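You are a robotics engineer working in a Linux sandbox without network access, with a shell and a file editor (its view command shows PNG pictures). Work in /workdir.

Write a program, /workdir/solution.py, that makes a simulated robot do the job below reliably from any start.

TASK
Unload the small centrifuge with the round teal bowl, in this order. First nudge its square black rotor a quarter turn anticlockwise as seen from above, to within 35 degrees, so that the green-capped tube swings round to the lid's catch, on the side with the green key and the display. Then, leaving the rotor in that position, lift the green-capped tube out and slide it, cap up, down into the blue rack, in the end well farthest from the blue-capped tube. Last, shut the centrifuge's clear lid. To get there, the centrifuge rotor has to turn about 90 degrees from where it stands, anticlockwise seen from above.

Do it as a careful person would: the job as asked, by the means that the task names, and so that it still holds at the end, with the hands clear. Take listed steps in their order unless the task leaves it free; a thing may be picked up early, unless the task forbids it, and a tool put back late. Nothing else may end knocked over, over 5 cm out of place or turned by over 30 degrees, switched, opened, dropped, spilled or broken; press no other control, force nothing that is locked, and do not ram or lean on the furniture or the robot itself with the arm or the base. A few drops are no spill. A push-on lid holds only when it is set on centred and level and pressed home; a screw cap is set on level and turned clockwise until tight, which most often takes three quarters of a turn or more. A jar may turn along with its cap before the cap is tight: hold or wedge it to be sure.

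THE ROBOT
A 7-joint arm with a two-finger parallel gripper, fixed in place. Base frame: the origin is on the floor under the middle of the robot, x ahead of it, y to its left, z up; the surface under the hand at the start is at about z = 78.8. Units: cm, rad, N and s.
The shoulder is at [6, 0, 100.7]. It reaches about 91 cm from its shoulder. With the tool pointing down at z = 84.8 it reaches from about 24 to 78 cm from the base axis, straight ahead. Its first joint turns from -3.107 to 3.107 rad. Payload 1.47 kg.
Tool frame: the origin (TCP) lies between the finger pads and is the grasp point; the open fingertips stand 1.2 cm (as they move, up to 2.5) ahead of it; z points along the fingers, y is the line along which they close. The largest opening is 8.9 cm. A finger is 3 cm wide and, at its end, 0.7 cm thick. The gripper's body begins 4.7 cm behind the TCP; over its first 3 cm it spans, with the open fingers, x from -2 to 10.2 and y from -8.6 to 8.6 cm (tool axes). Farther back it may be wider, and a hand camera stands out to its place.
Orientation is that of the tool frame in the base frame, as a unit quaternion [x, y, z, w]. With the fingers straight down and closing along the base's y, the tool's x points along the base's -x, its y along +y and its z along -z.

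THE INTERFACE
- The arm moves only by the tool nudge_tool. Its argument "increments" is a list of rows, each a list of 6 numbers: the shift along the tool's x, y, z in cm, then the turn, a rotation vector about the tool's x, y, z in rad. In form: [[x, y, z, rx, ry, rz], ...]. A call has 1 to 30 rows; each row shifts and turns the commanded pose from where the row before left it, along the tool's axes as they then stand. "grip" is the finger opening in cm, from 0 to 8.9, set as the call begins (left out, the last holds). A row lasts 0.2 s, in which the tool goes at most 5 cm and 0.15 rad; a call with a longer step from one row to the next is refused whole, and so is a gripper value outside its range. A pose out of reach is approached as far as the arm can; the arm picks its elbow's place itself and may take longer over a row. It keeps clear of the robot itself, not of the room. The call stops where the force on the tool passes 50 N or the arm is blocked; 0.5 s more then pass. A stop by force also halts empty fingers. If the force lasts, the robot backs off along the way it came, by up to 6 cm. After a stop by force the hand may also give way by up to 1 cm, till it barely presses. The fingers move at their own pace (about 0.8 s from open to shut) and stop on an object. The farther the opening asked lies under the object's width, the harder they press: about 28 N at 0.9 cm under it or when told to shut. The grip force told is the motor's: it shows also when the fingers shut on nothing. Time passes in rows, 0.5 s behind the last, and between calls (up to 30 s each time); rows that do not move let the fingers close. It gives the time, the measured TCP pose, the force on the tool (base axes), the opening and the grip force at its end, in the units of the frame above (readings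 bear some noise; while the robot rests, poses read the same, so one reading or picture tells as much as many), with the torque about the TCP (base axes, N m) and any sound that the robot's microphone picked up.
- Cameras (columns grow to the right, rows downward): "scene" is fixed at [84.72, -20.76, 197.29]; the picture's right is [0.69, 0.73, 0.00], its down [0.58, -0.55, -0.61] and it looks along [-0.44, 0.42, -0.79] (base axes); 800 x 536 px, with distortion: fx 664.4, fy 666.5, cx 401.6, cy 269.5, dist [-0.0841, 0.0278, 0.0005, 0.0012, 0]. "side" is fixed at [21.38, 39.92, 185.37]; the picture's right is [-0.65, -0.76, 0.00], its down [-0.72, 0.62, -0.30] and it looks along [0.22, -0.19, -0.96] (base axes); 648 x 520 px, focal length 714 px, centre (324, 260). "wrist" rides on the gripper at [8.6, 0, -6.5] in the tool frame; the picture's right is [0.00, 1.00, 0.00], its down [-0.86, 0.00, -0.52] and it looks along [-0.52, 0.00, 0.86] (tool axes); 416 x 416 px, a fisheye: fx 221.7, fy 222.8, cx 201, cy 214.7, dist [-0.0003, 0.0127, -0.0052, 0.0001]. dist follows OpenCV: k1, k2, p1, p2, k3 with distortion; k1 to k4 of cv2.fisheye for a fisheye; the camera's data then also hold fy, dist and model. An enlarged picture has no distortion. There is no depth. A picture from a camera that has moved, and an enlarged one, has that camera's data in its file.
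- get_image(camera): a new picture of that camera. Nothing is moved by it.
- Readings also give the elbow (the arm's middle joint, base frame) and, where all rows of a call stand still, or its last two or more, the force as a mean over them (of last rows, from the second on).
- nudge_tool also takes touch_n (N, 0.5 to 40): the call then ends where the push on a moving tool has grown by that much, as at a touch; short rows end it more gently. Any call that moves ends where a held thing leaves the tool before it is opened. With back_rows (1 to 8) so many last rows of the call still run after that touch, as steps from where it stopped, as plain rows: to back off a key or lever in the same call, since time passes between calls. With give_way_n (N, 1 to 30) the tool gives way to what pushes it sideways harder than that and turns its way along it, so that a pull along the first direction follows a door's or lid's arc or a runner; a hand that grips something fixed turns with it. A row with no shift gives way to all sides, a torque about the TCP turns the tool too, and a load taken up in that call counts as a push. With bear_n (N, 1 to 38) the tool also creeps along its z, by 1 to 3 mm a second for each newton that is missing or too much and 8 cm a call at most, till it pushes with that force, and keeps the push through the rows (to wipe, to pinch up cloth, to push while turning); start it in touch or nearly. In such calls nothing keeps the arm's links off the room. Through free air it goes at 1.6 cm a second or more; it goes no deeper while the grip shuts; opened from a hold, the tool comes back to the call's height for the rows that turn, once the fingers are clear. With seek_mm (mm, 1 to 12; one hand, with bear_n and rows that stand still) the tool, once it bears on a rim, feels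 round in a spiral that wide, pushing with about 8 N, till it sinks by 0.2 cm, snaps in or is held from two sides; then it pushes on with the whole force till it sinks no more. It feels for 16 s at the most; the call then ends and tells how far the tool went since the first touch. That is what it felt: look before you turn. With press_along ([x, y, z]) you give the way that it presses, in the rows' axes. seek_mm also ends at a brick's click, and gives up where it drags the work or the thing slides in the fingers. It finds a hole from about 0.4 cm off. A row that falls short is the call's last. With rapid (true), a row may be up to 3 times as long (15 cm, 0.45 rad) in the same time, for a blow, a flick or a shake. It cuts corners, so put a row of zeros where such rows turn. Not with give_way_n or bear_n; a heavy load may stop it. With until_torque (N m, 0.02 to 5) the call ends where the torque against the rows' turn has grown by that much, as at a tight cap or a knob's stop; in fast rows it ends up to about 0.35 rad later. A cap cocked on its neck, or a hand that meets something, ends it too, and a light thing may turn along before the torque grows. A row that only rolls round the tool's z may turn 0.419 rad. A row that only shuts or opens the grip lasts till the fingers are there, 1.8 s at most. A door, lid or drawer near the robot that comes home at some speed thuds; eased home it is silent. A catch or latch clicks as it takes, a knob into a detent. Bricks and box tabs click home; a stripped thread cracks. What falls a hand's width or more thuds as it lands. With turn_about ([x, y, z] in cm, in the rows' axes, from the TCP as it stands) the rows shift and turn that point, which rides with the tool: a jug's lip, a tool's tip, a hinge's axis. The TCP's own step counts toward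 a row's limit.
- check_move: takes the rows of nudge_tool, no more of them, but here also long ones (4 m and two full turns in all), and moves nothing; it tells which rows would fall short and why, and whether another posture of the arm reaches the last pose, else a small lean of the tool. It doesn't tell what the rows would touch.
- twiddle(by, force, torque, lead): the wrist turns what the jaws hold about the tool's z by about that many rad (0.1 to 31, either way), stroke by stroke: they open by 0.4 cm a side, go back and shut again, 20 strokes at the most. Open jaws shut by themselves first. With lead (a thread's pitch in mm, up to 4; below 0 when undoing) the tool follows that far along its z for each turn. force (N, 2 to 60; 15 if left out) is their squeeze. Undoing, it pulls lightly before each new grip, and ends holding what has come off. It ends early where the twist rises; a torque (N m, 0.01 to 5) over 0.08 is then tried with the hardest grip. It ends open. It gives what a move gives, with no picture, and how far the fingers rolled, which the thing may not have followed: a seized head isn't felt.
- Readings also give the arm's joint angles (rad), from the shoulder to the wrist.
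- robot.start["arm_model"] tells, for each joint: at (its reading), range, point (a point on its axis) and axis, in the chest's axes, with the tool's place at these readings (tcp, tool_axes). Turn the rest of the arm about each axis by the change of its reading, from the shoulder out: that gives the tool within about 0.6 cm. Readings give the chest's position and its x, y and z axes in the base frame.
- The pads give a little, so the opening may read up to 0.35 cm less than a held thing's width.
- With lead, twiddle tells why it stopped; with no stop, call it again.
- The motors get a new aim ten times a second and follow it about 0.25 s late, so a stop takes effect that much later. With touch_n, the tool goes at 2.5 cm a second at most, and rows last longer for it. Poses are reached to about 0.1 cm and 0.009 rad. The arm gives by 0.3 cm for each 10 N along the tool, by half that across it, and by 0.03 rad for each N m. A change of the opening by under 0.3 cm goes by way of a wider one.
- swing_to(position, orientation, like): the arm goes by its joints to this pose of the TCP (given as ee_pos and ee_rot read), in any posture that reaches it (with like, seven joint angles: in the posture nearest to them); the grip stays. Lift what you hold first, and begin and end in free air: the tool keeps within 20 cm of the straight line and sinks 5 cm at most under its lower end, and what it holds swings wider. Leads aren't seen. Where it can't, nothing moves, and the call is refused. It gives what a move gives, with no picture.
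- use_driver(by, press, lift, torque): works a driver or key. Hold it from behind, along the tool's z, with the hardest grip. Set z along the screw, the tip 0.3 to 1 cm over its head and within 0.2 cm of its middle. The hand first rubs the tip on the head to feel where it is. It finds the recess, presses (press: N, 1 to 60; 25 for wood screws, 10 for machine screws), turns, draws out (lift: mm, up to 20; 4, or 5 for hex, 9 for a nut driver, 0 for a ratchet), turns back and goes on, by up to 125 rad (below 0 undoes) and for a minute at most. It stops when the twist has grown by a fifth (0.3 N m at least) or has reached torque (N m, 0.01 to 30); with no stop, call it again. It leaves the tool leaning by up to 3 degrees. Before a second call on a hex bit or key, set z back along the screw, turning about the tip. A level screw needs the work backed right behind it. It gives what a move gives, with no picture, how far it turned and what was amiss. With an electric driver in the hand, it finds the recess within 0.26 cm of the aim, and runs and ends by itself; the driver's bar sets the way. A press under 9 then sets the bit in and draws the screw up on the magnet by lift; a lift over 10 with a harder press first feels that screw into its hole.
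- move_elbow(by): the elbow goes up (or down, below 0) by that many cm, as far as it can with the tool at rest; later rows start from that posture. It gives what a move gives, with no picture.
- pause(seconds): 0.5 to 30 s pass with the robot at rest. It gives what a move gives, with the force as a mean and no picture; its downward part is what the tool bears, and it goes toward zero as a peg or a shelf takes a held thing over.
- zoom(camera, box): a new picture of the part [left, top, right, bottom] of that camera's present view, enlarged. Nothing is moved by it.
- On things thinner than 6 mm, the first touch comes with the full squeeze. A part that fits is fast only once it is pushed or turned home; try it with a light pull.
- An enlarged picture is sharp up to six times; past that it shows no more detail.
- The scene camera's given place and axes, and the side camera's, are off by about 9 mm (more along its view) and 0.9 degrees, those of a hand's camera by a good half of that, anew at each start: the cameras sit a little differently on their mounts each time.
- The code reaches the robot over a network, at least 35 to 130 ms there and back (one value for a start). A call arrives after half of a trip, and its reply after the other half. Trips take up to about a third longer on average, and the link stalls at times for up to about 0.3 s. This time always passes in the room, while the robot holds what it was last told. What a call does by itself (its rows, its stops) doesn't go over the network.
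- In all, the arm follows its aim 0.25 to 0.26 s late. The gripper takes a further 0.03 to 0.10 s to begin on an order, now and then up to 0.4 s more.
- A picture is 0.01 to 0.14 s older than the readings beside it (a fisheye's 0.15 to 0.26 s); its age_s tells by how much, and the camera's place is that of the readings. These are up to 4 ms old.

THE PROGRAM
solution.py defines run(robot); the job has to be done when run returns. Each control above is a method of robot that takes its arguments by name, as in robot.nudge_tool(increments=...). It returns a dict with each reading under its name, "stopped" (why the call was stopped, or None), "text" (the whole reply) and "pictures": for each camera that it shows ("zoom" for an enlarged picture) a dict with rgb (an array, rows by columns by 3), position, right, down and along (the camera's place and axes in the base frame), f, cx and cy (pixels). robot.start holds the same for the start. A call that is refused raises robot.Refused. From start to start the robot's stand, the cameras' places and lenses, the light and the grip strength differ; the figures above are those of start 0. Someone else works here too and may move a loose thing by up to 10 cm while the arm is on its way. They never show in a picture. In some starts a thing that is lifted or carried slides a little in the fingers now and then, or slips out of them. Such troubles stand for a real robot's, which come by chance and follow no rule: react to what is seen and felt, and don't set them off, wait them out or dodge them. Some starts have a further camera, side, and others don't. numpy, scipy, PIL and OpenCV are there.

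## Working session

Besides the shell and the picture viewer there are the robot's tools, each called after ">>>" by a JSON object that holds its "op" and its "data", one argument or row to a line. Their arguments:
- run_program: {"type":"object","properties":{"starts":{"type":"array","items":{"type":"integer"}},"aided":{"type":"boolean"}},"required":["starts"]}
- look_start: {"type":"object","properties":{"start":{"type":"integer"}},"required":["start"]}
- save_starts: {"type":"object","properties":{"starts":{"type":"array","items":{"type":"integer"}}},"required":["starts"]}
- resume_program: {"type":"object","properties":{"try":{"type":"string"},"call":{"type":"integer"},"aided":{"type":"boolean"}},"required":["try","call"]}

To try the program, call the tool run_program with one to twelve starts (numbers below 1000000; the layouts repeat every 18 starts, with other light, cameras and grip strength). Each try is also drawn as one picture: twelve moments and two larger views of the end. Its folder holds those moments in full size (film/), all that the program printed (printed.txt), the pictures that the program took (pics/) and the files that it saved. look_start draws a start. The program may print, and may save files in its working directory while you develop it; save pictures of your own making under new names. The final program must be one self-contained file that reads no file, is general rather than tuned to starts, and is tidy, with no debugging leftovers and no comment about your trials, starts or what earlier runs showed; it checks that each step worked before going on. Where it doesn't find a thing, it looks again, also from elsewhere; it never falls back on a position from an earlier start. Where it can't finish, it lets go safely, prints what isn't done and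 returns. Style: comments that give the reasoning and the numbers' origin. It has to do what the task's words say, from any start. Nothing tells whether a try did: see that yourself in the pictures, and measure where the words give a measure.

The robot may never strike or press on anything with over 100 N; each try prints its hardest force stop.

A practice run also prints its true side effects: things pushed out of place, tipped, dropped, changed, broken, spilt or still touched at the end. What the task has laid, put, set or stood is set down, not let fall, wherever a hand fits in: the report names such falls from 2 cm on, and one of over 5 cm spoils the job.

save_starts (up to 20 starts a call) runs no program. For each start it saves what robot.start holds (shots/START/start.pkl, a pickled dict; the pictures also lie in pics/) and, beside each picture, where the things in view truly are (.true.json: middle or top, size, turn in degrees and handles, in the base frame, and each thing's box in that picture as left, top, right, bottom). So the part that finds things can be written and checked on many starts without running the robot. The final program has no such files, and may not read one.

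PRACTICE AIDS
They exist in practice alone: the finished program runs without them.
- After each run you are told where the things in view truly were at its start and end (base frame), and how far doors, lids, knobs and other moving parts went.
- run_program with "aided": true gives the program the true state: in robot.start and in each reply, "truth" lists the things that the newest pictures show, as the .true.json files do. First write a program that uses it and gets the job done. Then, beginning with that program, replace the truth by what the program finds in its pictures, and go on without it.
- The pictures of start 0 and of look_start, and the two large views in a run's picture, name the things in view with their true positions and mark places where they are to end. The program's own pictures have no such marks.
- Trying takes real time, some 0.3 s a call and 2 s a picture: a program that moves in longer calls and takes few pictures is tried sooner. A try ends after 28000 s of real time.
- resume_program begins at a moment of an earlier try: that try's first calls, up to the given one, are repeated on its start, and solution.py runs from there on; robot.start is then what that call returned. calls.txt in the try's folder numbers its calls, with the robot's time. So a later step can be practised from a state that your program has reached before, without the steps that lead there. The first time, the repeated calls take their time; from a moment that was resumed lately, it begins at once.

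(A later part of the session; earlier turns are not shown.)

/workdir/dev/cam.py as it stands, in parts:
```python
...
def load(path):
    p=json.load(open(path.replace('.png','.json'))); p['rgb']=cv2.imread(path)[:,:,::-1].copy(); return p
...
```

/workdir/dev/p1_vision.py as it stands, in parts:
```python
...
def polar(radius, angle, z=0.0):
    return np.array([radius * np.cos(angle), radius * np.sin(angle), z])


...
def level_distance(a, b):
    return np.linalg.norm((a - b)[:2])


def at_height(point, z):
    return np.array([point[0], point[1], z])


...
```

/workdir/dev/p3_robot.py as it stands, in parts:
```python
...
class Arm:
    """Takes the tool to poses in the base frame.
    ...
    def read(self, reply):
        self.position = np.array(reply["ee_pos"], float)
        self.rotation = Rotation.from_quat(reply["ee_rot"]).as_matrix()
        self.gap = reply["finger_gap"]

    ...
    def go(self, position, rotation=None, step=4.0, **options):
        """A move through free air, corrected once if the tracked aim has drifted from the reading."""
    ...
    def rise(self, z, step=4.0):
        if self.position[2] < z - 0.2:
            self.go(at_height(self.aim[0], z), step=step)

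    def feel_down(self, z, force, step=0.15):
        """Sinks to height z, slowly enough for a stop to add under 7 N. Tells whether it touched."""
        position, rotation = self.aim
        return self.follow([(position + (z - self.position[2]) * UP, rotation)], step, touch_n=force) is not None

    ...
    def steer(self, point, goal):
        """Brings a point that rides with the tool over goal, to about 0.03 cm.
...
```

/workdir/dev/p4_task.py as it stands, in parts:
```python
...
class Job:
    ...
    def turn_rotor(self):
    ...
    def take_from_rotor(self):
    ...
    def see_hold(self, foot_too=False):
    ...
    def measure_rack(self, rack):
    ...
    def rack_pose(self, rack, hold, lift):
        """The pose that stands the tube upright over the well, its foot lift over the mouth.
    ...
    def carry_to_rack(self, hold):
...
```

View /tmp/m.png

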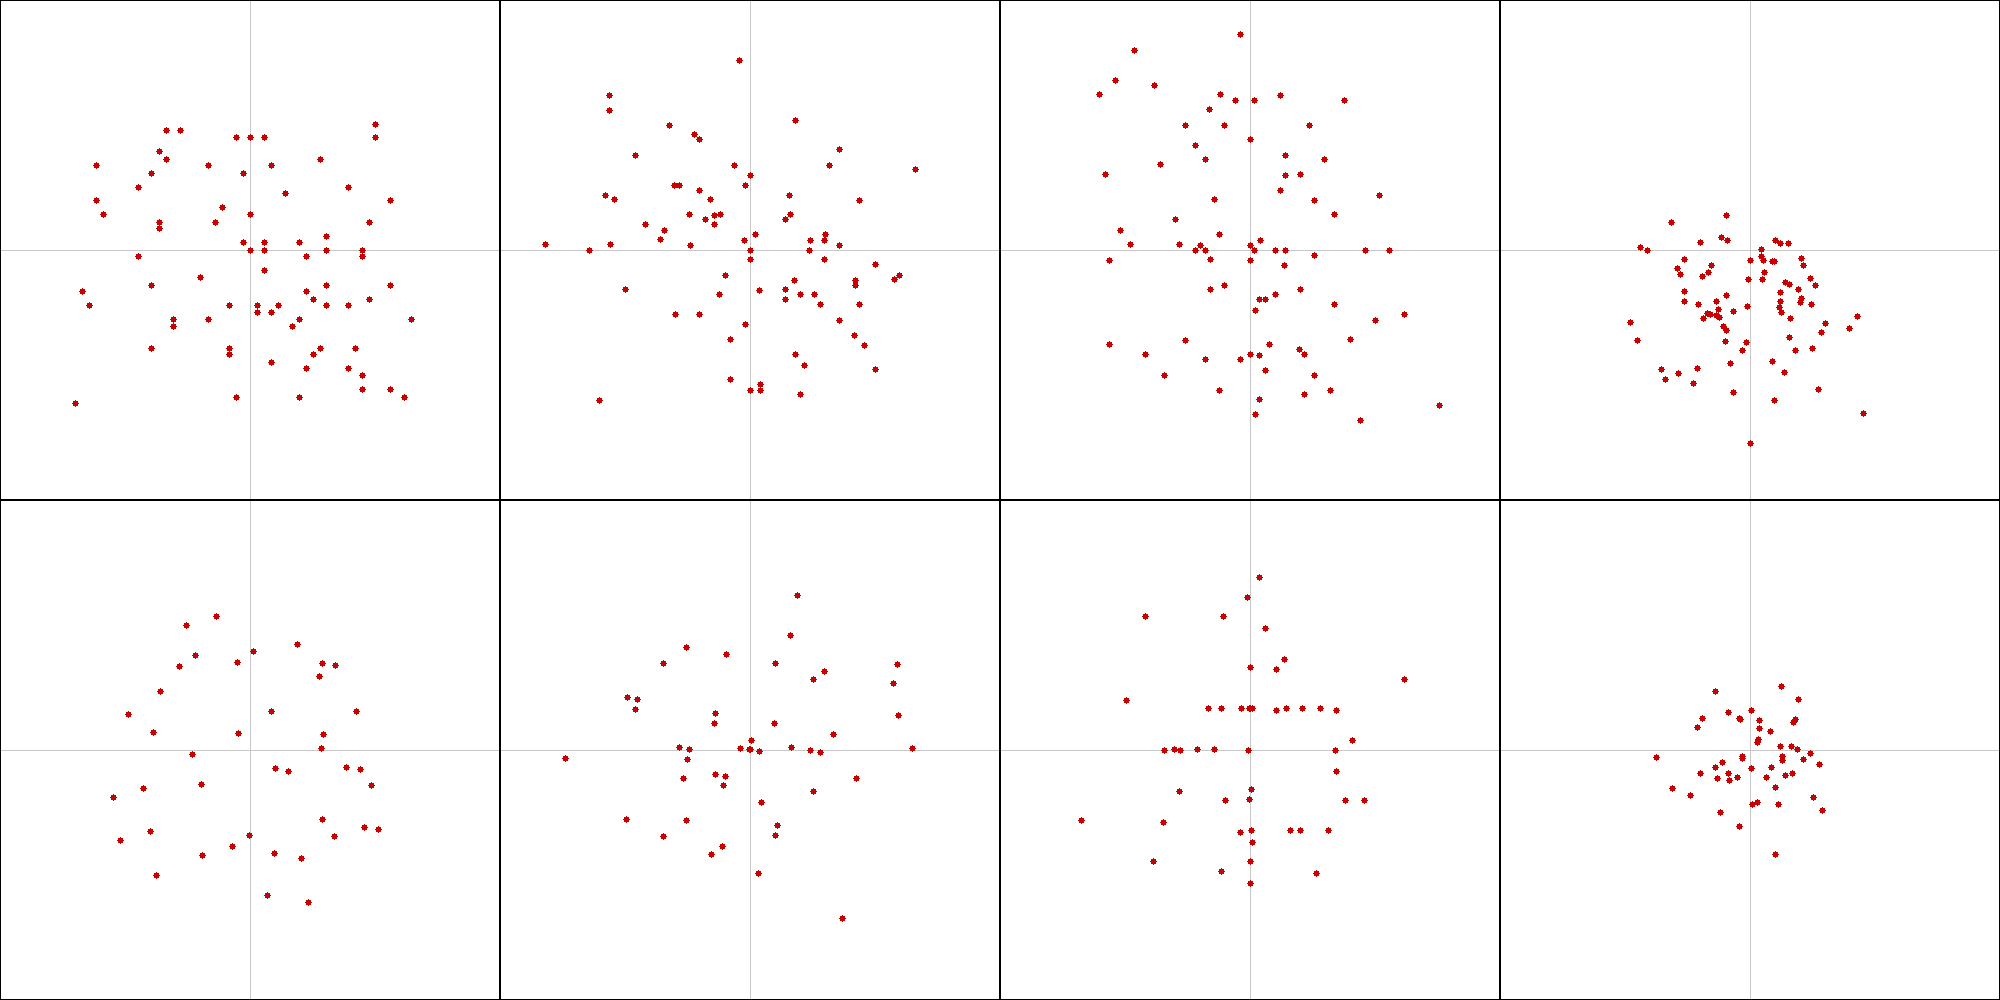

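```bash
cd /workdir; cat dev/p1_vision.py dev/p2_tube.py dev/p3_robot.py > solution.py; cat >> solution.py <<'E'
def run(robot):
    np.set_printoptions(precision=2,suppress=True,linewidth=200)
    arm=Arm(robot); R=arm.rotation; P=arm.position.copy(); rng=np.random.default_rng(1)
    def truth():
        rep=robot.get_image(camera='wrist')
        return [(t['name'][:6],t.get('centre',t.get('top')),t.get('tilt')) for t in rep['truth'] if t['name'] in('sample tube','blue rack fourth well') and level_distance(np.array(t.get('centre',t.get('top'))),P)<3]
    print(P,truth())
    C=None
    for k in range(8):
        rep=robot.nudge_tool(increments=[[0]*6]*2,bear_n=8,seek_mm=3); arm.read(rep); arm.aim=arm.position,arm.rotation
        print([l for l in rep['text'].split('\n') if ':' not in l[:22] or 'stop' in l or 'seek' in l],rep['stopped'],rep['clock'],arm.position-P,rep['ft_force'],truth())
        if arm.position[2]<P[2]-1: C=arm.position.copy()
        arm.rise(P[2]+0.8,step=.5)
        o=polar(0.25,k*2.4); arm.go(at_height((P if C is None else C)+o,P[2]+.4),R); print('off',o,arm.feel_down(P[2]-.5,2.5,.1),arm.position-P)
E
```

```text
(no output)
```

>>> {"op": "resume_program", "data": {
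  "try": "010_start1",
  "call": 51,
  "aided": true
}}

```text
start 1: the program ran to its end; ended at 262 s after 52 calls; force stops 0; side effects: blank/cap is still touched; picture: runs/012_start1/film.png
truly, at the start (base frame, cm): centrifuge rotor middle [37.5, 44.6, 85.8], turned to 45.0 degrees (shut 0.0, open 360.0); sample tube middle [35.4, 46.7, 86.9], turned -45.0 degrees; blue rack fourth well top [55.8, 26.2, 79.2], turned -45.0 degrees; centrifuge lid middle [43.2, 50.3, 99.6], turned to 98.8 degrees (shut 0.0, open 100.0); tube cap middle [35.4, 46.7, 89.3], turned -45.0 degrees
truly, at the end (base frame, cm): centrifuge rotor middle [37.5, 44.6, 85.8], turned to 136.9 degrees (shut 0.0, open 360.0); sample tube middle [55.7, 25.7, 84.8], turned 1.0 degrees; blue rack fourth well top [54.8, 24.6, 79.2], turned -49.0 degrees; centrifuge lid middle [43.2, 50.3, 99.6], turned to 98.9 degrees (shut 0.0, open 100.0); tube cap middle [55.8, 25.6, 87.2], turned 1.0 degrees; tube cap middle [49.6, 30.6, 84.4], turned -46.0 degrees; blue tube rack middle [52.2, 27.6, 80.4], turned -49.0 degrees; sample tube middle [49.6, 30.6, 82.0], turned -46.0 degrees; centrifuge start key middle [33.7, 35.7, 83.5], slid to -0.0 (shut 0.0, open 0.2); tube cap middle [68.3, 49.5, 85.7], turned -75.0 degrees; mini centrifuge middle [36.3, 43.4, 85.2], turned -45.0 degrees; sample tube middle [68.3, 49.5, 83.3], turned -75.0 degrees; clamp jaw middle [76.1, 43.9, 83.7], slid to -0.0 (shut 0.0, open 0.7); clamp jaw middle [73.8, 46.2, 83.7], slid to -0.0 (shut 0.0, open 0.7); tube cap middle [69.9, 51.1, 85.7], turned -50.0 degrees; sample tube middle [69.9, 51.1, 83.3], turned -50.0 degrees
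truly, parts that move: centrifuge rotor turns from 0 (shut) to 360 (open) degrees: 45 at the start, 45 to 137.9 on the way, 136.9 at the end; centrifuge lid turns from 0 (shut) to 100 (open) degrees: 98.8 at the start, 98.8 to 98.9 on the way, 98.9 at the end; centrifuge start key slides from 0 (shut) to 2 (open) mm: -0 at the start, -0 to -0 on the way, -0 at the end; side clamp switch turns from 0 (shut) to 24 (open) degrees: -0 at the start, -0 to -0 on the way, -0 at the end; tube clamp switch turns from 0 (shut) to 24 (open) degrees: -0 at the start, -0 to -0 on the way, -0 at the end; clamp jaw slides from 0 (shut) to 7 (open) mm: -0 at the start, -0 to -0 on the way, -0 at the end
[55.79 26.2  88.26] [('sample', [55.7, 26.2, 84.7], 1), ('blue r', [55.7, 26.2, 79.2], None)]
["joints allow a turn about the tool's z of: [5.934, -0.873]", 'the tool went since the first touch: [-0.08, -0.35, 0.0]'] None 90.8 [ 0.02 -0.38 -2.77] [0.7, 0.7, 7.6] [('sample', [55.7, 25.9, 82.0], 0), ('blue r', [55.8, 26.0, 79.2], None)]
off [0.25 0.   0.  ] True [ 0.29 -0.32  0.05]
["joints allow a turn about the tool's z of: [5.934, -0.873]", 'the tool went since the first touch: [-0.11, -0.32, -0.02]'] None 116.0 [ 0.22 -0.65  0.03] [1.4, -0.6, 8.2] [('sample', [56.0, 25.6, 84.8], 0), ('blue r', [55.5, 25.3, 79.2], None)]
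off [-0.18  0.17  0.  ] True [-0.09 -0.3   0.03]
["joints allow a turn about the tool's z of: [5.934, -0.873]", 'the tool went since the first touch: [-0.11, -0.34, -0.02]'] None 138.8 [-0.1  -0.61  0.01] [1.4, -0.4, 7.3] [('sample', [55.7, 25.7, 84.8], 1), ('blue r', [55.3, 25.4, 79.2], None)]
off [ 0.02 -0.25  0.  ] True [ 0.17 -0.64  0.07]
["joints allow a turn about the tool's z of: [5.934, -0.873]", 'the tool went since the first touch: [-0.16, -0.3, -0.02]'] None 161.7 [ 0.08 -0.89  0.02] [3.3, -0.8, 8.3] [('sample', [55.8, 25.4, 84.8], 1), ('blue r', [55.4, 24.9, 79.2], None)]
off [0.15 0.2  0.  ] True [ 0.18 -0.04  0.03]
["joints allow a turn about the tool's z of: [5.934, -0.873]", 'the tool went since the first touch: [-0.2, -0.27, 0.0]'] None 185.9 [ 0.05 -0.34  0.01] [1.2, -0.2, 7.6] [('sample', [55.8, 25.9, 84.8], 1), ('blue r', [55.4, 24.9, 79.2], None)]
off [-0.25 -0.04  0.  ] True [-0.22 -0.37  0.06]
["joints allow a turn about the tool's z of: [5.934, -0.873]", 'the tool went since the first touch: [-0.16, -0.24, -0.01]'] None 209.0 [-0.34 -0.58  0.04] [1.2, -1.9, 8.6] [('sample', [55.4, 25.7, 84.8], 1), ('blue r', [55.3, 24.8, 79.2], None)]
off [ 0.21 -0.13  0.  ] True [ 0.38 -0.44  0.01]
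["joints allow a turn about the tool's z of: [5.934, -0.873]", 'the tool went since the first touch: [-0.08, -0.28, -0.02]'] None 232.0 [ 0.32 -0.72 -0.01] [0.5, 0.3, 8.7] [('sample', [56.1, 25.6, 84.8], 1), ('blue r', [54.7, 24.6, 79.2], None)]
off [-0.06  0.24  0.  ] True [ 0.12 -0.08  0.05]
["joints allow a turn about the tool's z of: [5.585, -0.873]", 'the tool went since the first touch: [-0.14, -0.27, 0.0]'] None 256.2 [-0.03 -0.33  0.03] [1.3, -1.9, 7.9] [('sample', [55.7, 26.0, 84.8], 1), ('blue r', [54.8, 24.6, 79.2], None)]
off [-0.12 -0.22  0.  ] True [ 0.03 -0.59  0.05]
```

```bash
cd /workdir; cat dev/p1_vision.py dev/p2_tube.py dev/p3_robot.py dev/p4_task.py > solution.py; cat >> solution.py <<'E'
import pickle
def run(robot):
    global log
    log=lambda *a:None
    job=Job(robot); arm=job.arm; job.turn_rotor(); job.take_from_rotor(); hold=job.see_hold(); job.carry_to_rack(hold)
    rng=np.random.default_rng(); L=[]
    for k in range(24):
        arm.go(*job.rack_pose(job.rack,hold,1.2),step=1.5)
        rack=job.rack=job.measure_rack(job.rack); hold=job.see_hold(True)
        arm.go(*job.rack_pose(rack,hold,0.2),step=.5)
        off=np.zeros(3) if k%3==0 else polar(rng.uniform(.04,.14),rng.uniform(0,7))
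        arm.steer(hold.foot,rack.well+arm.rotation@off)
        m=lambda: arm.rotation.T@(arm.position+arm.rotation@hold.foot-rack.well)
        m0=m(); z=arm.position[2]+m0[2]
        t=arm.feel_down(z-.35,2.5,step=.15); m1=m()
        L.append([*off[:2],*m0,*m1,t]); arm.rise(z+1.2,step=.5)
    pickle.dump(np.array(L),open('L.pkl','wb'))
E
```

```text
(no output)
```

>>> {"op": "run_program", "data": {
  "starts": [1,2,3],
  "aided": true
}}

```text
start 1: the program crashed; ended at 44 s after 31 calls; force stops 0; side effects: none; picture: runs/013_start1/film.png
truly, at the start (base frame, cm): centrifuge rotor middle [37.5, 44.6, 85.8], turned to 45.0 degrees (shut 0.0, open 360.0); sample tube middle [35.4, 46.7, 86.9], turned -45.0 degrees; blue rack fourth well top [55.8, 26.2, 79.2], turned -45.0 degrees; centrifuge lid middle [43.2, 50.3, 99.6], turned to 98.8 degrees (shut 0.0, open 100.0); tube cap middle [35.4, 46.7, 89.3], turned -45.0 degrees
truly, at the end (base frame, cm): centrifuge rotor middle [37.5, 44.6, 85.8], turned to 138.1 degrees (shut 0.0, open 360.0); sample tube middle [35.5, 42.4, 86.9], turned 48.0 degrees; blue rack fourth well top [55.8, 26.2, 79.2], turned -45.0 degrees; centrifuge lid middle [43.2, 50.3, 99.6], turned to 98.9 degrees (shut 0.0, open 100.0); tube cap middle [35.5, 42.4, 89.3], turned 48.0 degrees; mini centrifuge middle [36.3, 43.4, 85.2], turned -45.0 degrees; centrifuge start key middle [33.7, 35.7, 83.5], slid to -0.0 (shut 0.0, open 0.2); mini centrifuge cord middle [36.2, 55.0, 80.2]; tube cap middle [50.3, 31.7, 84.4], turned -45.0 degrees; sample tube middle [50.3, 31.7, 82.0], turned -45.0 degrees; mini centrifuge plug middle [38.1, 60.8, 80.9], turned -46.0 degrees; blue tube rack middle [53.0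, 29.0, 80.4], turned -45.0 degrees; side clamp switch middle [27.6, 65.6, 82.4], turned to -0.0 degrees (shut 0.0, open 24.0); narrow tube rack middle [51.7, 61.4, 82.0], turned -45.0 degrees; tube clamp switch middle [24.6, 68.6, 82.4], turned to -0.0 degrees (shut 0.0, open 24.0); tube cap middle [68.3, 49.5, 85.7], turned -75.0 degrees
truly, parts that move: centrifuge rotor turns from 0 (shut) to 360 (open) degrees: 45 at the start, 45 to 138.6 on the way, 138.1 at the end; centrifuge lid turns from 0 (shut) to 100 (open) degrees: 98.8 at the start, 98.8 to 98.9 on the way, 98.9 at the end; centrifuge start key slides from 0 (shut) to 2 (open) mm: -0 at the start, -0 to -0 on the way, -0 at the end; side clamp switch turns from 0 (shut) to 24 (open) degrees: -0 at the start, -0 to -0 on the way, -0 at the end; tube clamp switch turns from 0 (shut) to 24 (open) degrees: -0 at the start, -0 to -0 on the way, -0 at the end
solution.py:524: RuntimeWarning: invalid value encountered in divide
  rotation = turn(np.cross(lever, miss) / (lever @ lever)) @ rotation
  r = _umath_linalg.det(a, signature=signature)
Traceback (most recent call last):
  File "solution.py", line 867, in run
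    job=Job(robot); arm=job.arm; job.turn_rotor(); job.take_from_rotor(); hold=job.see_hold(); job.carry_to_rack(hold)
                                                   ~~~~~~~~~~~~~~~~~~~^^
  File "solution.py", line 727, in take_from_rotor
    self.arm.steer(np.zeros(3), grasp)
    ~~~~~~~~~~~~~~^^^^^^^^^^^^^^^^^^^^
  File "solution.py", line 525, in steer
    self.follow([(position, rotation)])
    ~~~~~~~~~~~^^^^^^^^^^^^^^^^^^^^^^^^
  File "solution.py", line 472, in follow
    rows = list(self.rows(poses, step))
  File "solution.py", line 461, in rows
    shift, spin = goal - position, Rotation.from_matrix(rotation.T @ goal_rotation).as_rotvec()
                                   ~~~~~~~~~~~~~~~~~~~~^^^^^^^^^^^^^^^^^^^^^^^^^^^^
  File "scipy/spatial/transform/_rotation.pyx", line 1159, in scipy.spatial.transform._rotation.Rotation.from_matrix
numpy.linalg.LinAlgError: SVD did not converge

start 2: the program crashed; ended at 35 s after 22 calls; force stops 0; side effects: none; picture: runs/013_start2/film.png
truly, at the start (base frame, cm): centrifuge rotor middle [33.9, 41.1, 85.8], turned to 45.0 degrees (shut 0.0, open 360.0); sample tube middle [31.8, 43.1, 86.9], turned -45.0 degrees; blue rack fourth well top [52.2, 22.7, 79.2], turned -45.0 degrees; centrifuge lid middle [39.7, 46.8, 99.6], turned to 98.8 degrees (shut 0.0, open 100.0); tube cap middle [31.8, 43.1, 89.3], turned -45.0 degrees; centrifuge start key middle [30.1, 32.1, 83.5], slid to -0.0 (shut 0.0, open 0.2); tube cap middle [46.7, 28.2, 84.4], turned -45.0 degrees; mini centrifuge middle [32.8, 39.9, 85.2], turned -45.0 degrees; sample tube middle [46.7, 28.2, 82.0], turned -45.0 degrees
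truly, at the end (base frame, cm): centrifuge rotor middle [33.9, 41.1, 85.8], turned to 133.0 degrees (shut 0.0, open 360.0); sample tube middle [31.7, 39.0, 86.9], turned 43.0 degrees; blue rack fourth well top [52.2, 22.7, 79.2], turned -45.0 degrees; centrifuge lid middle [39.7, 46.8, 99.6], turned to 98.9 degrees (shut 0.0, open 100.0); tube cap middle [31.7, 39.0, 89.3], turned 43.0 degrees; mini centrifuge middle [32.8, 39.9, 85.2], turned -45.0 degrees; centrifuge start key middle [30.1, 32.1, 83.5], slid to -0.0 (shut 0.0, open 0.2); mini centrifuge cord middle [32.6, 51.5, 80.2]; tube cap middle [46.7, 28.2, 84.4], turned -45.0 degrees; mini centrifuge plug middle [34.6, 57.3, 80.9], turned -46.0 degrees; sample tube middle [46.7, 28.2, 82.0], turned -45.0 degrees; blue tube rack middle [49.5, 25.5, 80.4], turned -45.0 degrees; side clamp switch middle [24.0, 62.1, 82.4], turned to -0.0 degrees (shut 0.0, open 24.0); narrow tube rack middle [48.1, 57.9, 82.0], turned -45.0 degrees; tube clamp switch middle [21.1, 65.1, 82.4], turned to -0.0 degrees (shut 0.0, open 24.0); tube cap middle [64.7, 46.0, 85.7], turned -75.0 degrees
truly, parts that move: centrifuge rotor turns from 0 (shut) to 360 (open) degrees: 45 at the start, 45 to 133.5 on the way, 133 at the end; centrifuge lid turns from 0 (shut) to 100 (open) degrees: 98.8 at the start, 98.8 to 98.9 on the way, 98.9 at the end; centrifuge start key slides from 0 (shut) to 2 (open) mm: -0 at the start, -0 to -0 on the way, -0 at the end; side clamp switch turns from 0 (shut) to 24 (open) degrees: -0 at the start, -0 to -0 on the way, -0 at the end; tube clamp switch turns from 0 (shut) to 24 (open) degrees: -0 at the start, -0 to -0 on the way, -0 at the end
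solution.py:524: RuntimeWarning: invalid value encountered in divide
  rotation = turn(np.cross(lever, miss) / (lever @ lever)) @ rotation
  r = _umath_linalg.det(a, signature=signature)
Traceback (most recent call last):
  File "solution.py", line 867, in run
    job=Job(robot); arm=job.arm; job.turn_rotor(); job.take_from_rotor(); hold=job.see_hold(); job.carry_to_rack(hold)
                                                   ~~~~~~~~~~~~~~~~~~~^^
  File "solution.py", line 727, in take_from_rotor
    self.arm.steer(np.zeros(3), grasp)
    ~~~~~~~~~~~~~~^^^^^^^^^^^^^^^^^^^^
  File "solution.py", line 525, in steer
    self.follow([(position, rotation)])
    ~~~~~~~~~~~^^^^^^^^^^^^^^^^^^^^^^^^
  File "solution.py", line 472, in follow
    rows = list(self.rows(poses, step))
  File "solution.py", line 461, in rows
    shift, spin = goal - position, Rotation.from_matrix(rotation.T @ goal_rotation).as_rotvec()
                                   ~~~~~~~~~~~~~~~~~~~~^^^^^^^^^^^^^^^^^^^^^^^^^^^^
  File "scipy/spatial/transform/_rotation.pyx", line 1159, in scipy.spatial.transform._rotation.Rotation.from_matrix
numpy.linalg.LinAlgError: SVD did not converge

start 3: the program crashed; ended at 40 s after 27 calls; force stops 0; side effects: none; picture: runs/013_start3/film.png
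truly, at the start (base frame, cm): centrifuge rotor middle [37.5, 37.5, 85.8], turned to 45.0 degrees (shut 0.0, open 360.0); sample tube middle [35.4, 39.6, 86.9], turned -45.0 degrees; blue rack fourth well top [55.8, 19.2, 79.2], turned -45.0 degrees; centrifuge lid middle [43.2, 43.3, 99.6], turned to 98.8 degrees (shut 0.0, open 100.0)
truly, at the end (base frame, cm): centrifuge rotor middle [37.5, 37.5, 85.8], turned to 134.6 degrees (shut 0.0, open 360.0); sample tube middle [35.3, 35.4, 86.9], turned 45.0 degrees; blue rack fourth well top [55.8, 19.2, 79.2], turned -45.0 degrees; centrifuge lid middle [43.2, 43.3, 99.6], turned to 98.9 degrees (shut 0.0, open 100.0); tube cap middle [35.3, 35.4, 89.3], turned 45.0 degrees; mini centrifuge middle [36.3, 36.4, 85.2], turned -45.0 degrees; centrifuge start key middle [33.6, 28.6, 83.5], slid to -0.0 (shut 0.0, open 0.2); mini centrifuge cord middle [36.2, 47.9, 80.2]; tube cap middle [50.3, 24.7, 84.4], turned -45.0 degrees; sample tube middle [50.3, 24.7, 82.0], turned -45.0 degrees; mini centrifuge plug middle [38.1, 53.7, 80.9], turned -46.0 degrees; blue tube rack middle [53.0, 21.9, 80.4], turned -45.0 degrees; side clamp switch middle [27.6, 58.6, 82.4], turned to -0.0 degrees (shut 0.0, open 24.0); narrow tube rack middle [51.7, 54.4, 82.0], turned -45.0 degrees; tube clamp switch middle [24.6, 61.6, 82.4], turned to -0.0 degrees (shut 0.0, open 24.0); tube cap middle [68.2, 42.4, 85.7], turned -75.0 degrees
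truly, parts that move: centrifuge rotor turns from 0 (shut) to 360 (open) degrees: 45 at the start, 45 to 135 on the way, 134.6 at the end; centrifuge lid turns from 0 (shut) to 100 (open) degrees: 98.8 at the start, 98.8 to 98.9 on the way, 98.9 at the end; centrifuge start key slides from 0 (shut) to 2 (open) mm: -0 at the start, -0 to -0 on the way, -0 at the end; side clamp switch turns from 0 (shut) to 24 (open) degrees: -0 at the start, -0 to -0 on the way, -0 at the end; tube clamp switch turns from 0 (shut) to 24 (open) degrees: -0 at the start, -0 to -0 on the way, -0 at the end
solution.py:524: RuntimeWarning: invalid value encountered in divide
  rotation = turn(np.cross(lever, miss) / (lever @ lever)) @ rotation
  r = _umath_linalg.det(a, signature=signature)
Traceback (most recent call last):
  File "solution.py", line 867, in run
    job=Job(robot); arm=job.arm; job.turn_rotor(); job.take_from_rotor(); hold=job.see_hold(); job.carry_to_rack(hold)
                                                   ~~~~~~~~~~~~~~~~~~~^^
  File "solution.py", line 727, in take_from_rotor
    self.arm.steer(np.zeros(3), grasp)
    ~~~~~~~~~~~~~~^^^^^^^^^^^^^^^^^^^^
  File "solution.py", line 525, in steer
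    self.follow([(position, rotation)])
    ~~~~~~~~~~~^^^^^^^^^^^^^^^^^^^^^^^^
  File "solution.py", line 472, in follow
    rows = list(self.rows(poses, step))
  File "solution.py", line 461, in rows
    shift, spin = goal - position, Rotation.from_matrix(rotation.T @ goal_rotation).as_rotvec()
                                   ~~~~~~~~~~~~~~~~~~~~^^^^^^^^^^^^^^^^^^^^^^^^^^^^
  File "scipy/spatial/transform/_rotation.pyx", line 1159, in scipy.spatial.transform._rotation.Rotation.from_matrix
numpy.linalg.LinAlgError: SVD did not converge
```

```bash
cd /workdir; sed -i '/self.arm.steer(np.zeros(3), grasp)/d' solution.py dev/p4_task.py; wc -l dev/p?_*.py
```

```text
  360 dev/p1_vision.py
   76 dev/p2_tube.py
  124 dev/p3_robot.py
  301 dev/p4_task.py
  861 total
```

>>> {"op": "run_program", "data": {
  "starts": [1,3],
  "aided": true
}}

```text
start 1: the program ran to its end; ended at 345 s after 282 calls; force stops 0; side effects: blank/cap is still touched; picture: runs/014_start1/film.png
truly, at the start (base frame, cm): centrifuge rotor middle [37.5, 44.6, 85.8], turned to 45.0 degrees (shut 0.0, open 360.0); sample tube middle [35.4, 46.7, 86.9], turned -45.0 degrees; blue rack fourth well top [55.8, 26.2, 79.2], turned -45.0 degrees; centrifuge lid middle [43.2, 50.3, 99.6], turned to 98.8 degrees (shut 0.0, open 100.0); tube cap middle [35.4, 46.7, 89.3], turned -45.0 degrees
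truly, at the end (base frame, cm): centrifuge rotor middle [37.5, 44.6, 85.8], turned to 138.2 degrees (shut 0.0, open 360.0); sample tube middle [55.7, 26.2, 86.0], turned 1.0 degrees; blue rack fourth well top [55.7, 26.2, 79.2], turned -46.0 degrees; centrifuge lid middle [43.2, 50.3, 99.6], turned to 98.9 degrees (shut 0.0, open 100.0); tube cap middle [55.7, 26.2, 88.3], turned 1.0 degrees; tube cap middle [50.2, 31.8, 84.4], turned -46.0 degrees; blue tube rack middle [53.0, 29.0, 80.4], turned -46.0 degrees; sample tube middle [50.2, 31.8, 82.0], turned -46.0 degrees; centrifuge start key middle [33.7, 35.7, 83.5], slid to -0.0 (shut 0.0, open 0.2); tube cap middle [68.3, 49.5, 85.7], turned -75.0 degrees; mini centrifuge middle [36.3, 43.4, 85.2], turned -45.0 degrees; sample tube middle [68.3, 49.5, 83.3], turned -75.0 degrees; clamp jaw middle [73.8, 46.2, 83.7], slid to -0.0 (shut 0.0, open 0.7); clamp jaw middle [76.1, 43.9, 83.7], slid to -0.0 (shut 0.0, open 0.7); tube cap middle [69.9, 51.1, 85.7], turned -50.0 degrees; sample tube middle [69.9, 51.1, 83.3], turned -50.0 degrees
truly, parts that move: centrifuge rotor turns from 0 (shut) to 360 (open) degrees: 45 at the start, 45 to 138.9 on the way, 138.2 at the end; centrifuge lid turns from 0 (shut) to 100 (open) degrees: 98.8 at the start, 98.8 to 98.9 on the way, 98.9 at the end; centrifuge start key slides from 0 (shut) to 2 (open) mm: -0 at the start, -0 to -0 on the way, -0 at the end; side clamp switch turns from 0 (shut) to 24 (open) degrees: -0 at the start, -0 to -0 on the way, -0 at the end; tube clamp switch turns from 0 (shut) to 24 (open) degrees: -0 at the start, -0 to -0 on the way, -0 at the end; clamp jaw slides from 0 (shut) to 7 (open) mm: -0 at the start, -0 to -0 on the way, -0 at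 the end

start 3: the program ran to its end; ended at 316 s after 250 calls; force stops 0; side effects: blank/cap is still touched; picture: runs/014_start3/film.png
truly, at the start (base frame, cm): centrifuge rotor middle [37.5, 37.5, 85.8], turned to 45.0 degrees (shut 0.0, open 360.0); sample tube middle [35.4, 39.6, 86.9], turned -45.0 degrees; blue rack fourth well top [55.8, 19.2, 79.2], turned -45.0 degrees; centrifuge lid middle [43.2, 43.3, 99.6], turned to 98.8 degrees (shut 0.0, open 100.0)
truly, at the end (base frame, cm): centrifuge rotor middle [37.5, 37.5, 85.8], turned to 136.3 degrees (shut 0.0, open 360.0); sample tube middle [55.6, 19.2, 86.1], turned 3.0 degrees; blue rack fourth well top [55.6, 19.2, 79.2], turned -46.0 degrees; centrifuge lid middle [43.2, 43.3, 99.6], turned to 98.9 degrees (shut 0.0, open 100.0); tube cap middle [55.6, 19.2, 88.5], turned 3.0 degrees; tube cap middle [50.1, 24.8, 84.4], turned -46.0 degrees; blue tube rack middle [52.9, 22.0, 80.4], turned -46.0 degrees; sample tube middle [50.1, 24.8, 82.0], turned -46.0 degrees; centrifuge start key middle [33.6, 28.6, 83.5], slid to -0.0 (shut 0.0, open 0.2); tube cap middle [68.2, 42.4, 85.7], turned -75.0 degrees; mini centrifuge middle [36.3, 36.4, 85.2], turned -45.0 degrees; sample tube middle [68.2, 42.4, 83.3], turned -75.0 degrees; clamp jaw middle [73.8, 39.1, 83.7], slid to -0.0 (shut 0.0, open 0.7); clamp jaw middle [76.1, 36.9, 83.7], slid to -0.0 (shut 0.0, open 0.7); tube cap middle [69.9, 44.1, 85.7], turned -50.0 degrees; tube cap middle [71.6, 45.8, 85.7], turned -25.0 degrees
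truly, parts that move: centrifuge rotor turns from 0 (shut) to 360 (open) degrees: 45 at the start, 44.9 to 136.3 on the way, 136.3 at the end; centrifuge lid turns from 0 (shut) to 100 (open) degrees: 98.8 at the start, 98.8 to 98.9 on the way, 98.9 at the end; centrifuge start key slides from 0 (shut) to 2 (open) mm: -0 at the start, -0 to -0 on the way, -0 at the end; side clamp switch turns from 0 (shut) to 24 (open) degrees: -0 at the start, -0 to -0 on the way, -0 at the end; tube clamp switch turns from 0 (shut) to 24 (open) degrees: -0 at the start, -0 to -0 on the way, -0 at the end; clamp jaw slides from 0 (shut) to 7 (open) mm: -0 at the start, -0 to -0 on the way, -0 at the end
```

```bash
cd /workdir; python3 - <<'E'
import pickle,numpy as np
np.set_printoptions(precision=2,suppress=True,linewidth=200)
for s in (1,3):
    L=pickle.load(open(f'runs/014_start{s}/L.pkl','rb')); L=np.column_stack([L,np.hypot(L[:,2],L[:,3]),np.hypot(L[:,5],L[:,6])]); print(L[np.argsort(L[:,8]*10+L[:,9])])
E
```

```text
[[ 0.    0.    0.   -0.01 -0.19  0.   -0.03  0.38  0.    0.01  0.03]
 [ 0.    0.    0.    0.01 -0.27 -0.    0.02  0.36  0.    0.01  0.02]
 [ 0.    0.   -0.01 -0.02 -0.28  0.05  0.04  0.5   0.    0.02  0.06]
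 [ 0.    0.    0.   -0.02 -0.2   0.09 -0.01  0.38  0.    0.02  0.09]
 [-0.03  0.03 -0.01  0.03 -0.19 -0.04  0.04  0.32  0.    0.03  0.06]
 [ 0.    0.    0.03  0.01 -0.17 -0.02  0.05  0.38  0.    0.03  0.05]
 [ 0.    0.    0.03  0.   -0.19  0.02  0.01  0.38  0.    0.03  0.02]
 [ 0.    0.   -0.   -0.03 -0.13  0.04 -0.05  0.33  0.    0.03  0.07]
 [ 0.    0.    0.02 -0.03 -0.23  0.14 -0.02  0.34  0.    0.03  0.15]
 [ 0.06 -0.02  0.04 -0.   -0.26 -0.01 -0.02  0.32  0.    0.04  0.02]
 [ 0.04  0.01  0.05  0.01 -0.13 -0.02 -0.06  0.34  0.    0.05  0.06]
 [-0.02  0.06 -0.04  0.03 -0.37  0.    0.1   0.39  0.    0.05  0.1 ]
 [-0.   -0.08 -0.01 -0.06 -0.26  0.02 -0.09  0.36  0.    0.06  0.09]
 [-0.01 -0.07 -0.05 -0.06 -0.15 -0.02 -0.06  0.25  0.    0.08  0.07]
 [ 0.02 -0.1  -0.03 -0.09 -0.17  0.08 -0.04  0.39  0.    0.09  0.09]
 [-0.07 -0.09 -0.06 -0.08 -0.1   0.03 -0.14  0.31  0.    0.1   0.14]
 [-0.09  0.06 -0.08  0.09 -0.25 -0.04  0.02  0.54  0.    0.12  0.04]
 [-0.01 -0.05 -0.   -0.04 -0.13 -0.08 -0.13  0.04  1.    0.04  0.15]
 [-0.    0.04 -0.01  0.06 -0.13 -0.01  0.09  0.06  1.    0.06  0.09]
 [ 0.04  0.06  0.04  0.06 -0.21  0.05  0.27  0.01  1.    0.07  0.27]
 [ 0.    0.09  0.01  0.08 -0.15  0.06  0.17  0.04  1.    0.08  0.18]
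 [ 0.07  0.09  0.05  0.09 -0.18  0.05  0.08  0.05  1.    0.1   0.1 ]
 [ 0.08  0.07  0.09  0.07 -0.22  0.07  0.08  0.06  1.    0.12  0.1 ]
 [ 0.12  0.02  0.13  0.04 -0.26  0.11  0.03  0.03  1.    0.13  0.12]]
[[ 0.    0.   -0.   -0.01 -0.34 -0.   -0.    0.47  0.    0.01  0.01]
 [ 0.    0.   -0.01 -0.   -0.22 -0.06  0.02  0.19  0.    0.01  0.07]
 [ 0.    0.   -0.02  0.   -0.31  0.01  0.06  0.42  0.    0.02  0.06]
 [ 0.    0.    0.01 -0.02 -0.1   0.01  0.02  0.49  0.    0.02  0.02]
 [ 0.    0.    0.02 -0.01 -0.2  -0.09  0.05  0.29  0.    0.02  0.1 ]
 [ 0.    0.   -0.03  0.01 -0.16 -0.03 -0.02  0.34  0.    0.03  0.03]
 [ 0.    0.    0.03 -0.   -0.16 -0.03 -0.08  0.39  0.    0.03  0.08]
 [-0.03 -0.04 -0.02 -0.04 -0.14  0.1   0.01  0.44  0.    0.04  0.1 ]
 [-0.01 -0.05 -0.01 -0.05 -0.21  0.05  0.08  0.32  0.    0.05  0.09]
 [ 0.04 -0.01  0.03 -0.04 -0.08  0.02 -0.04  0.25  0.    0.05  0.04]
 [ 0.1  -0.04  0.08 -0.01 -0.24  0.06 -0.11  0.42  0.    0.08  0.12]
 [ 0.03  0.06  0.02  0.09 -0.06  0.04  0.15  0.45  0.    0.09  0.16]
 [ 0.01  0.1   0.03  0.09 -0.17 -0.02  0.05  0.2   0.    0.1   0.06]
 [ 0.08 -0.08  0.08 -0.08 -0.2   0.07 -0.03  0.26  0.    0.11  0.07]
 [-0.06  0.11 -0.08  0.1  -0.3   0.02  0.01  0.47  0.    0.13  0.02]
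 [-0.1  -0.04 -0.11 -0.07 -0.24 -0.15 -0.15  0.43  0.    0.13  0.21]
 [ 0.    0.   -0.01  0.   -0.28  0.08  0.09  0.15  1.    0.01  0.12]
 [ 0.1   0.02  0.08  0.05 -0.14  0.21  0.01  0.11  1.    0.1   0.21]
 [ 0.01  0.08  0.    0.1  -0.22 -0.11  0.19  0.11  1.    0.1   0.22]
 [ 0.1   0.03  0.1   0.04 -0.17  0.07  0.12  0.12  1.    0.11  0.14]
 [-0.05 -0.09 -0.08 -0.07 -0.19 -0.19 -0.1   0.11  1.    0.11  0.21]
 [-0.1   0.04 -0.13  0.05 -0.22 -0.16  0.02  0.11  1.    0.14  0.16]
 [-0.07  0.09 -0.08  0.12 -0.17 -0.01  0.17  0.11  1.    0.14  0.17]
 [-0.13  0.02 -0.15  0.03 -0.32 -0.16 -0.05  0.1   1.    0.16  0.17]]
```

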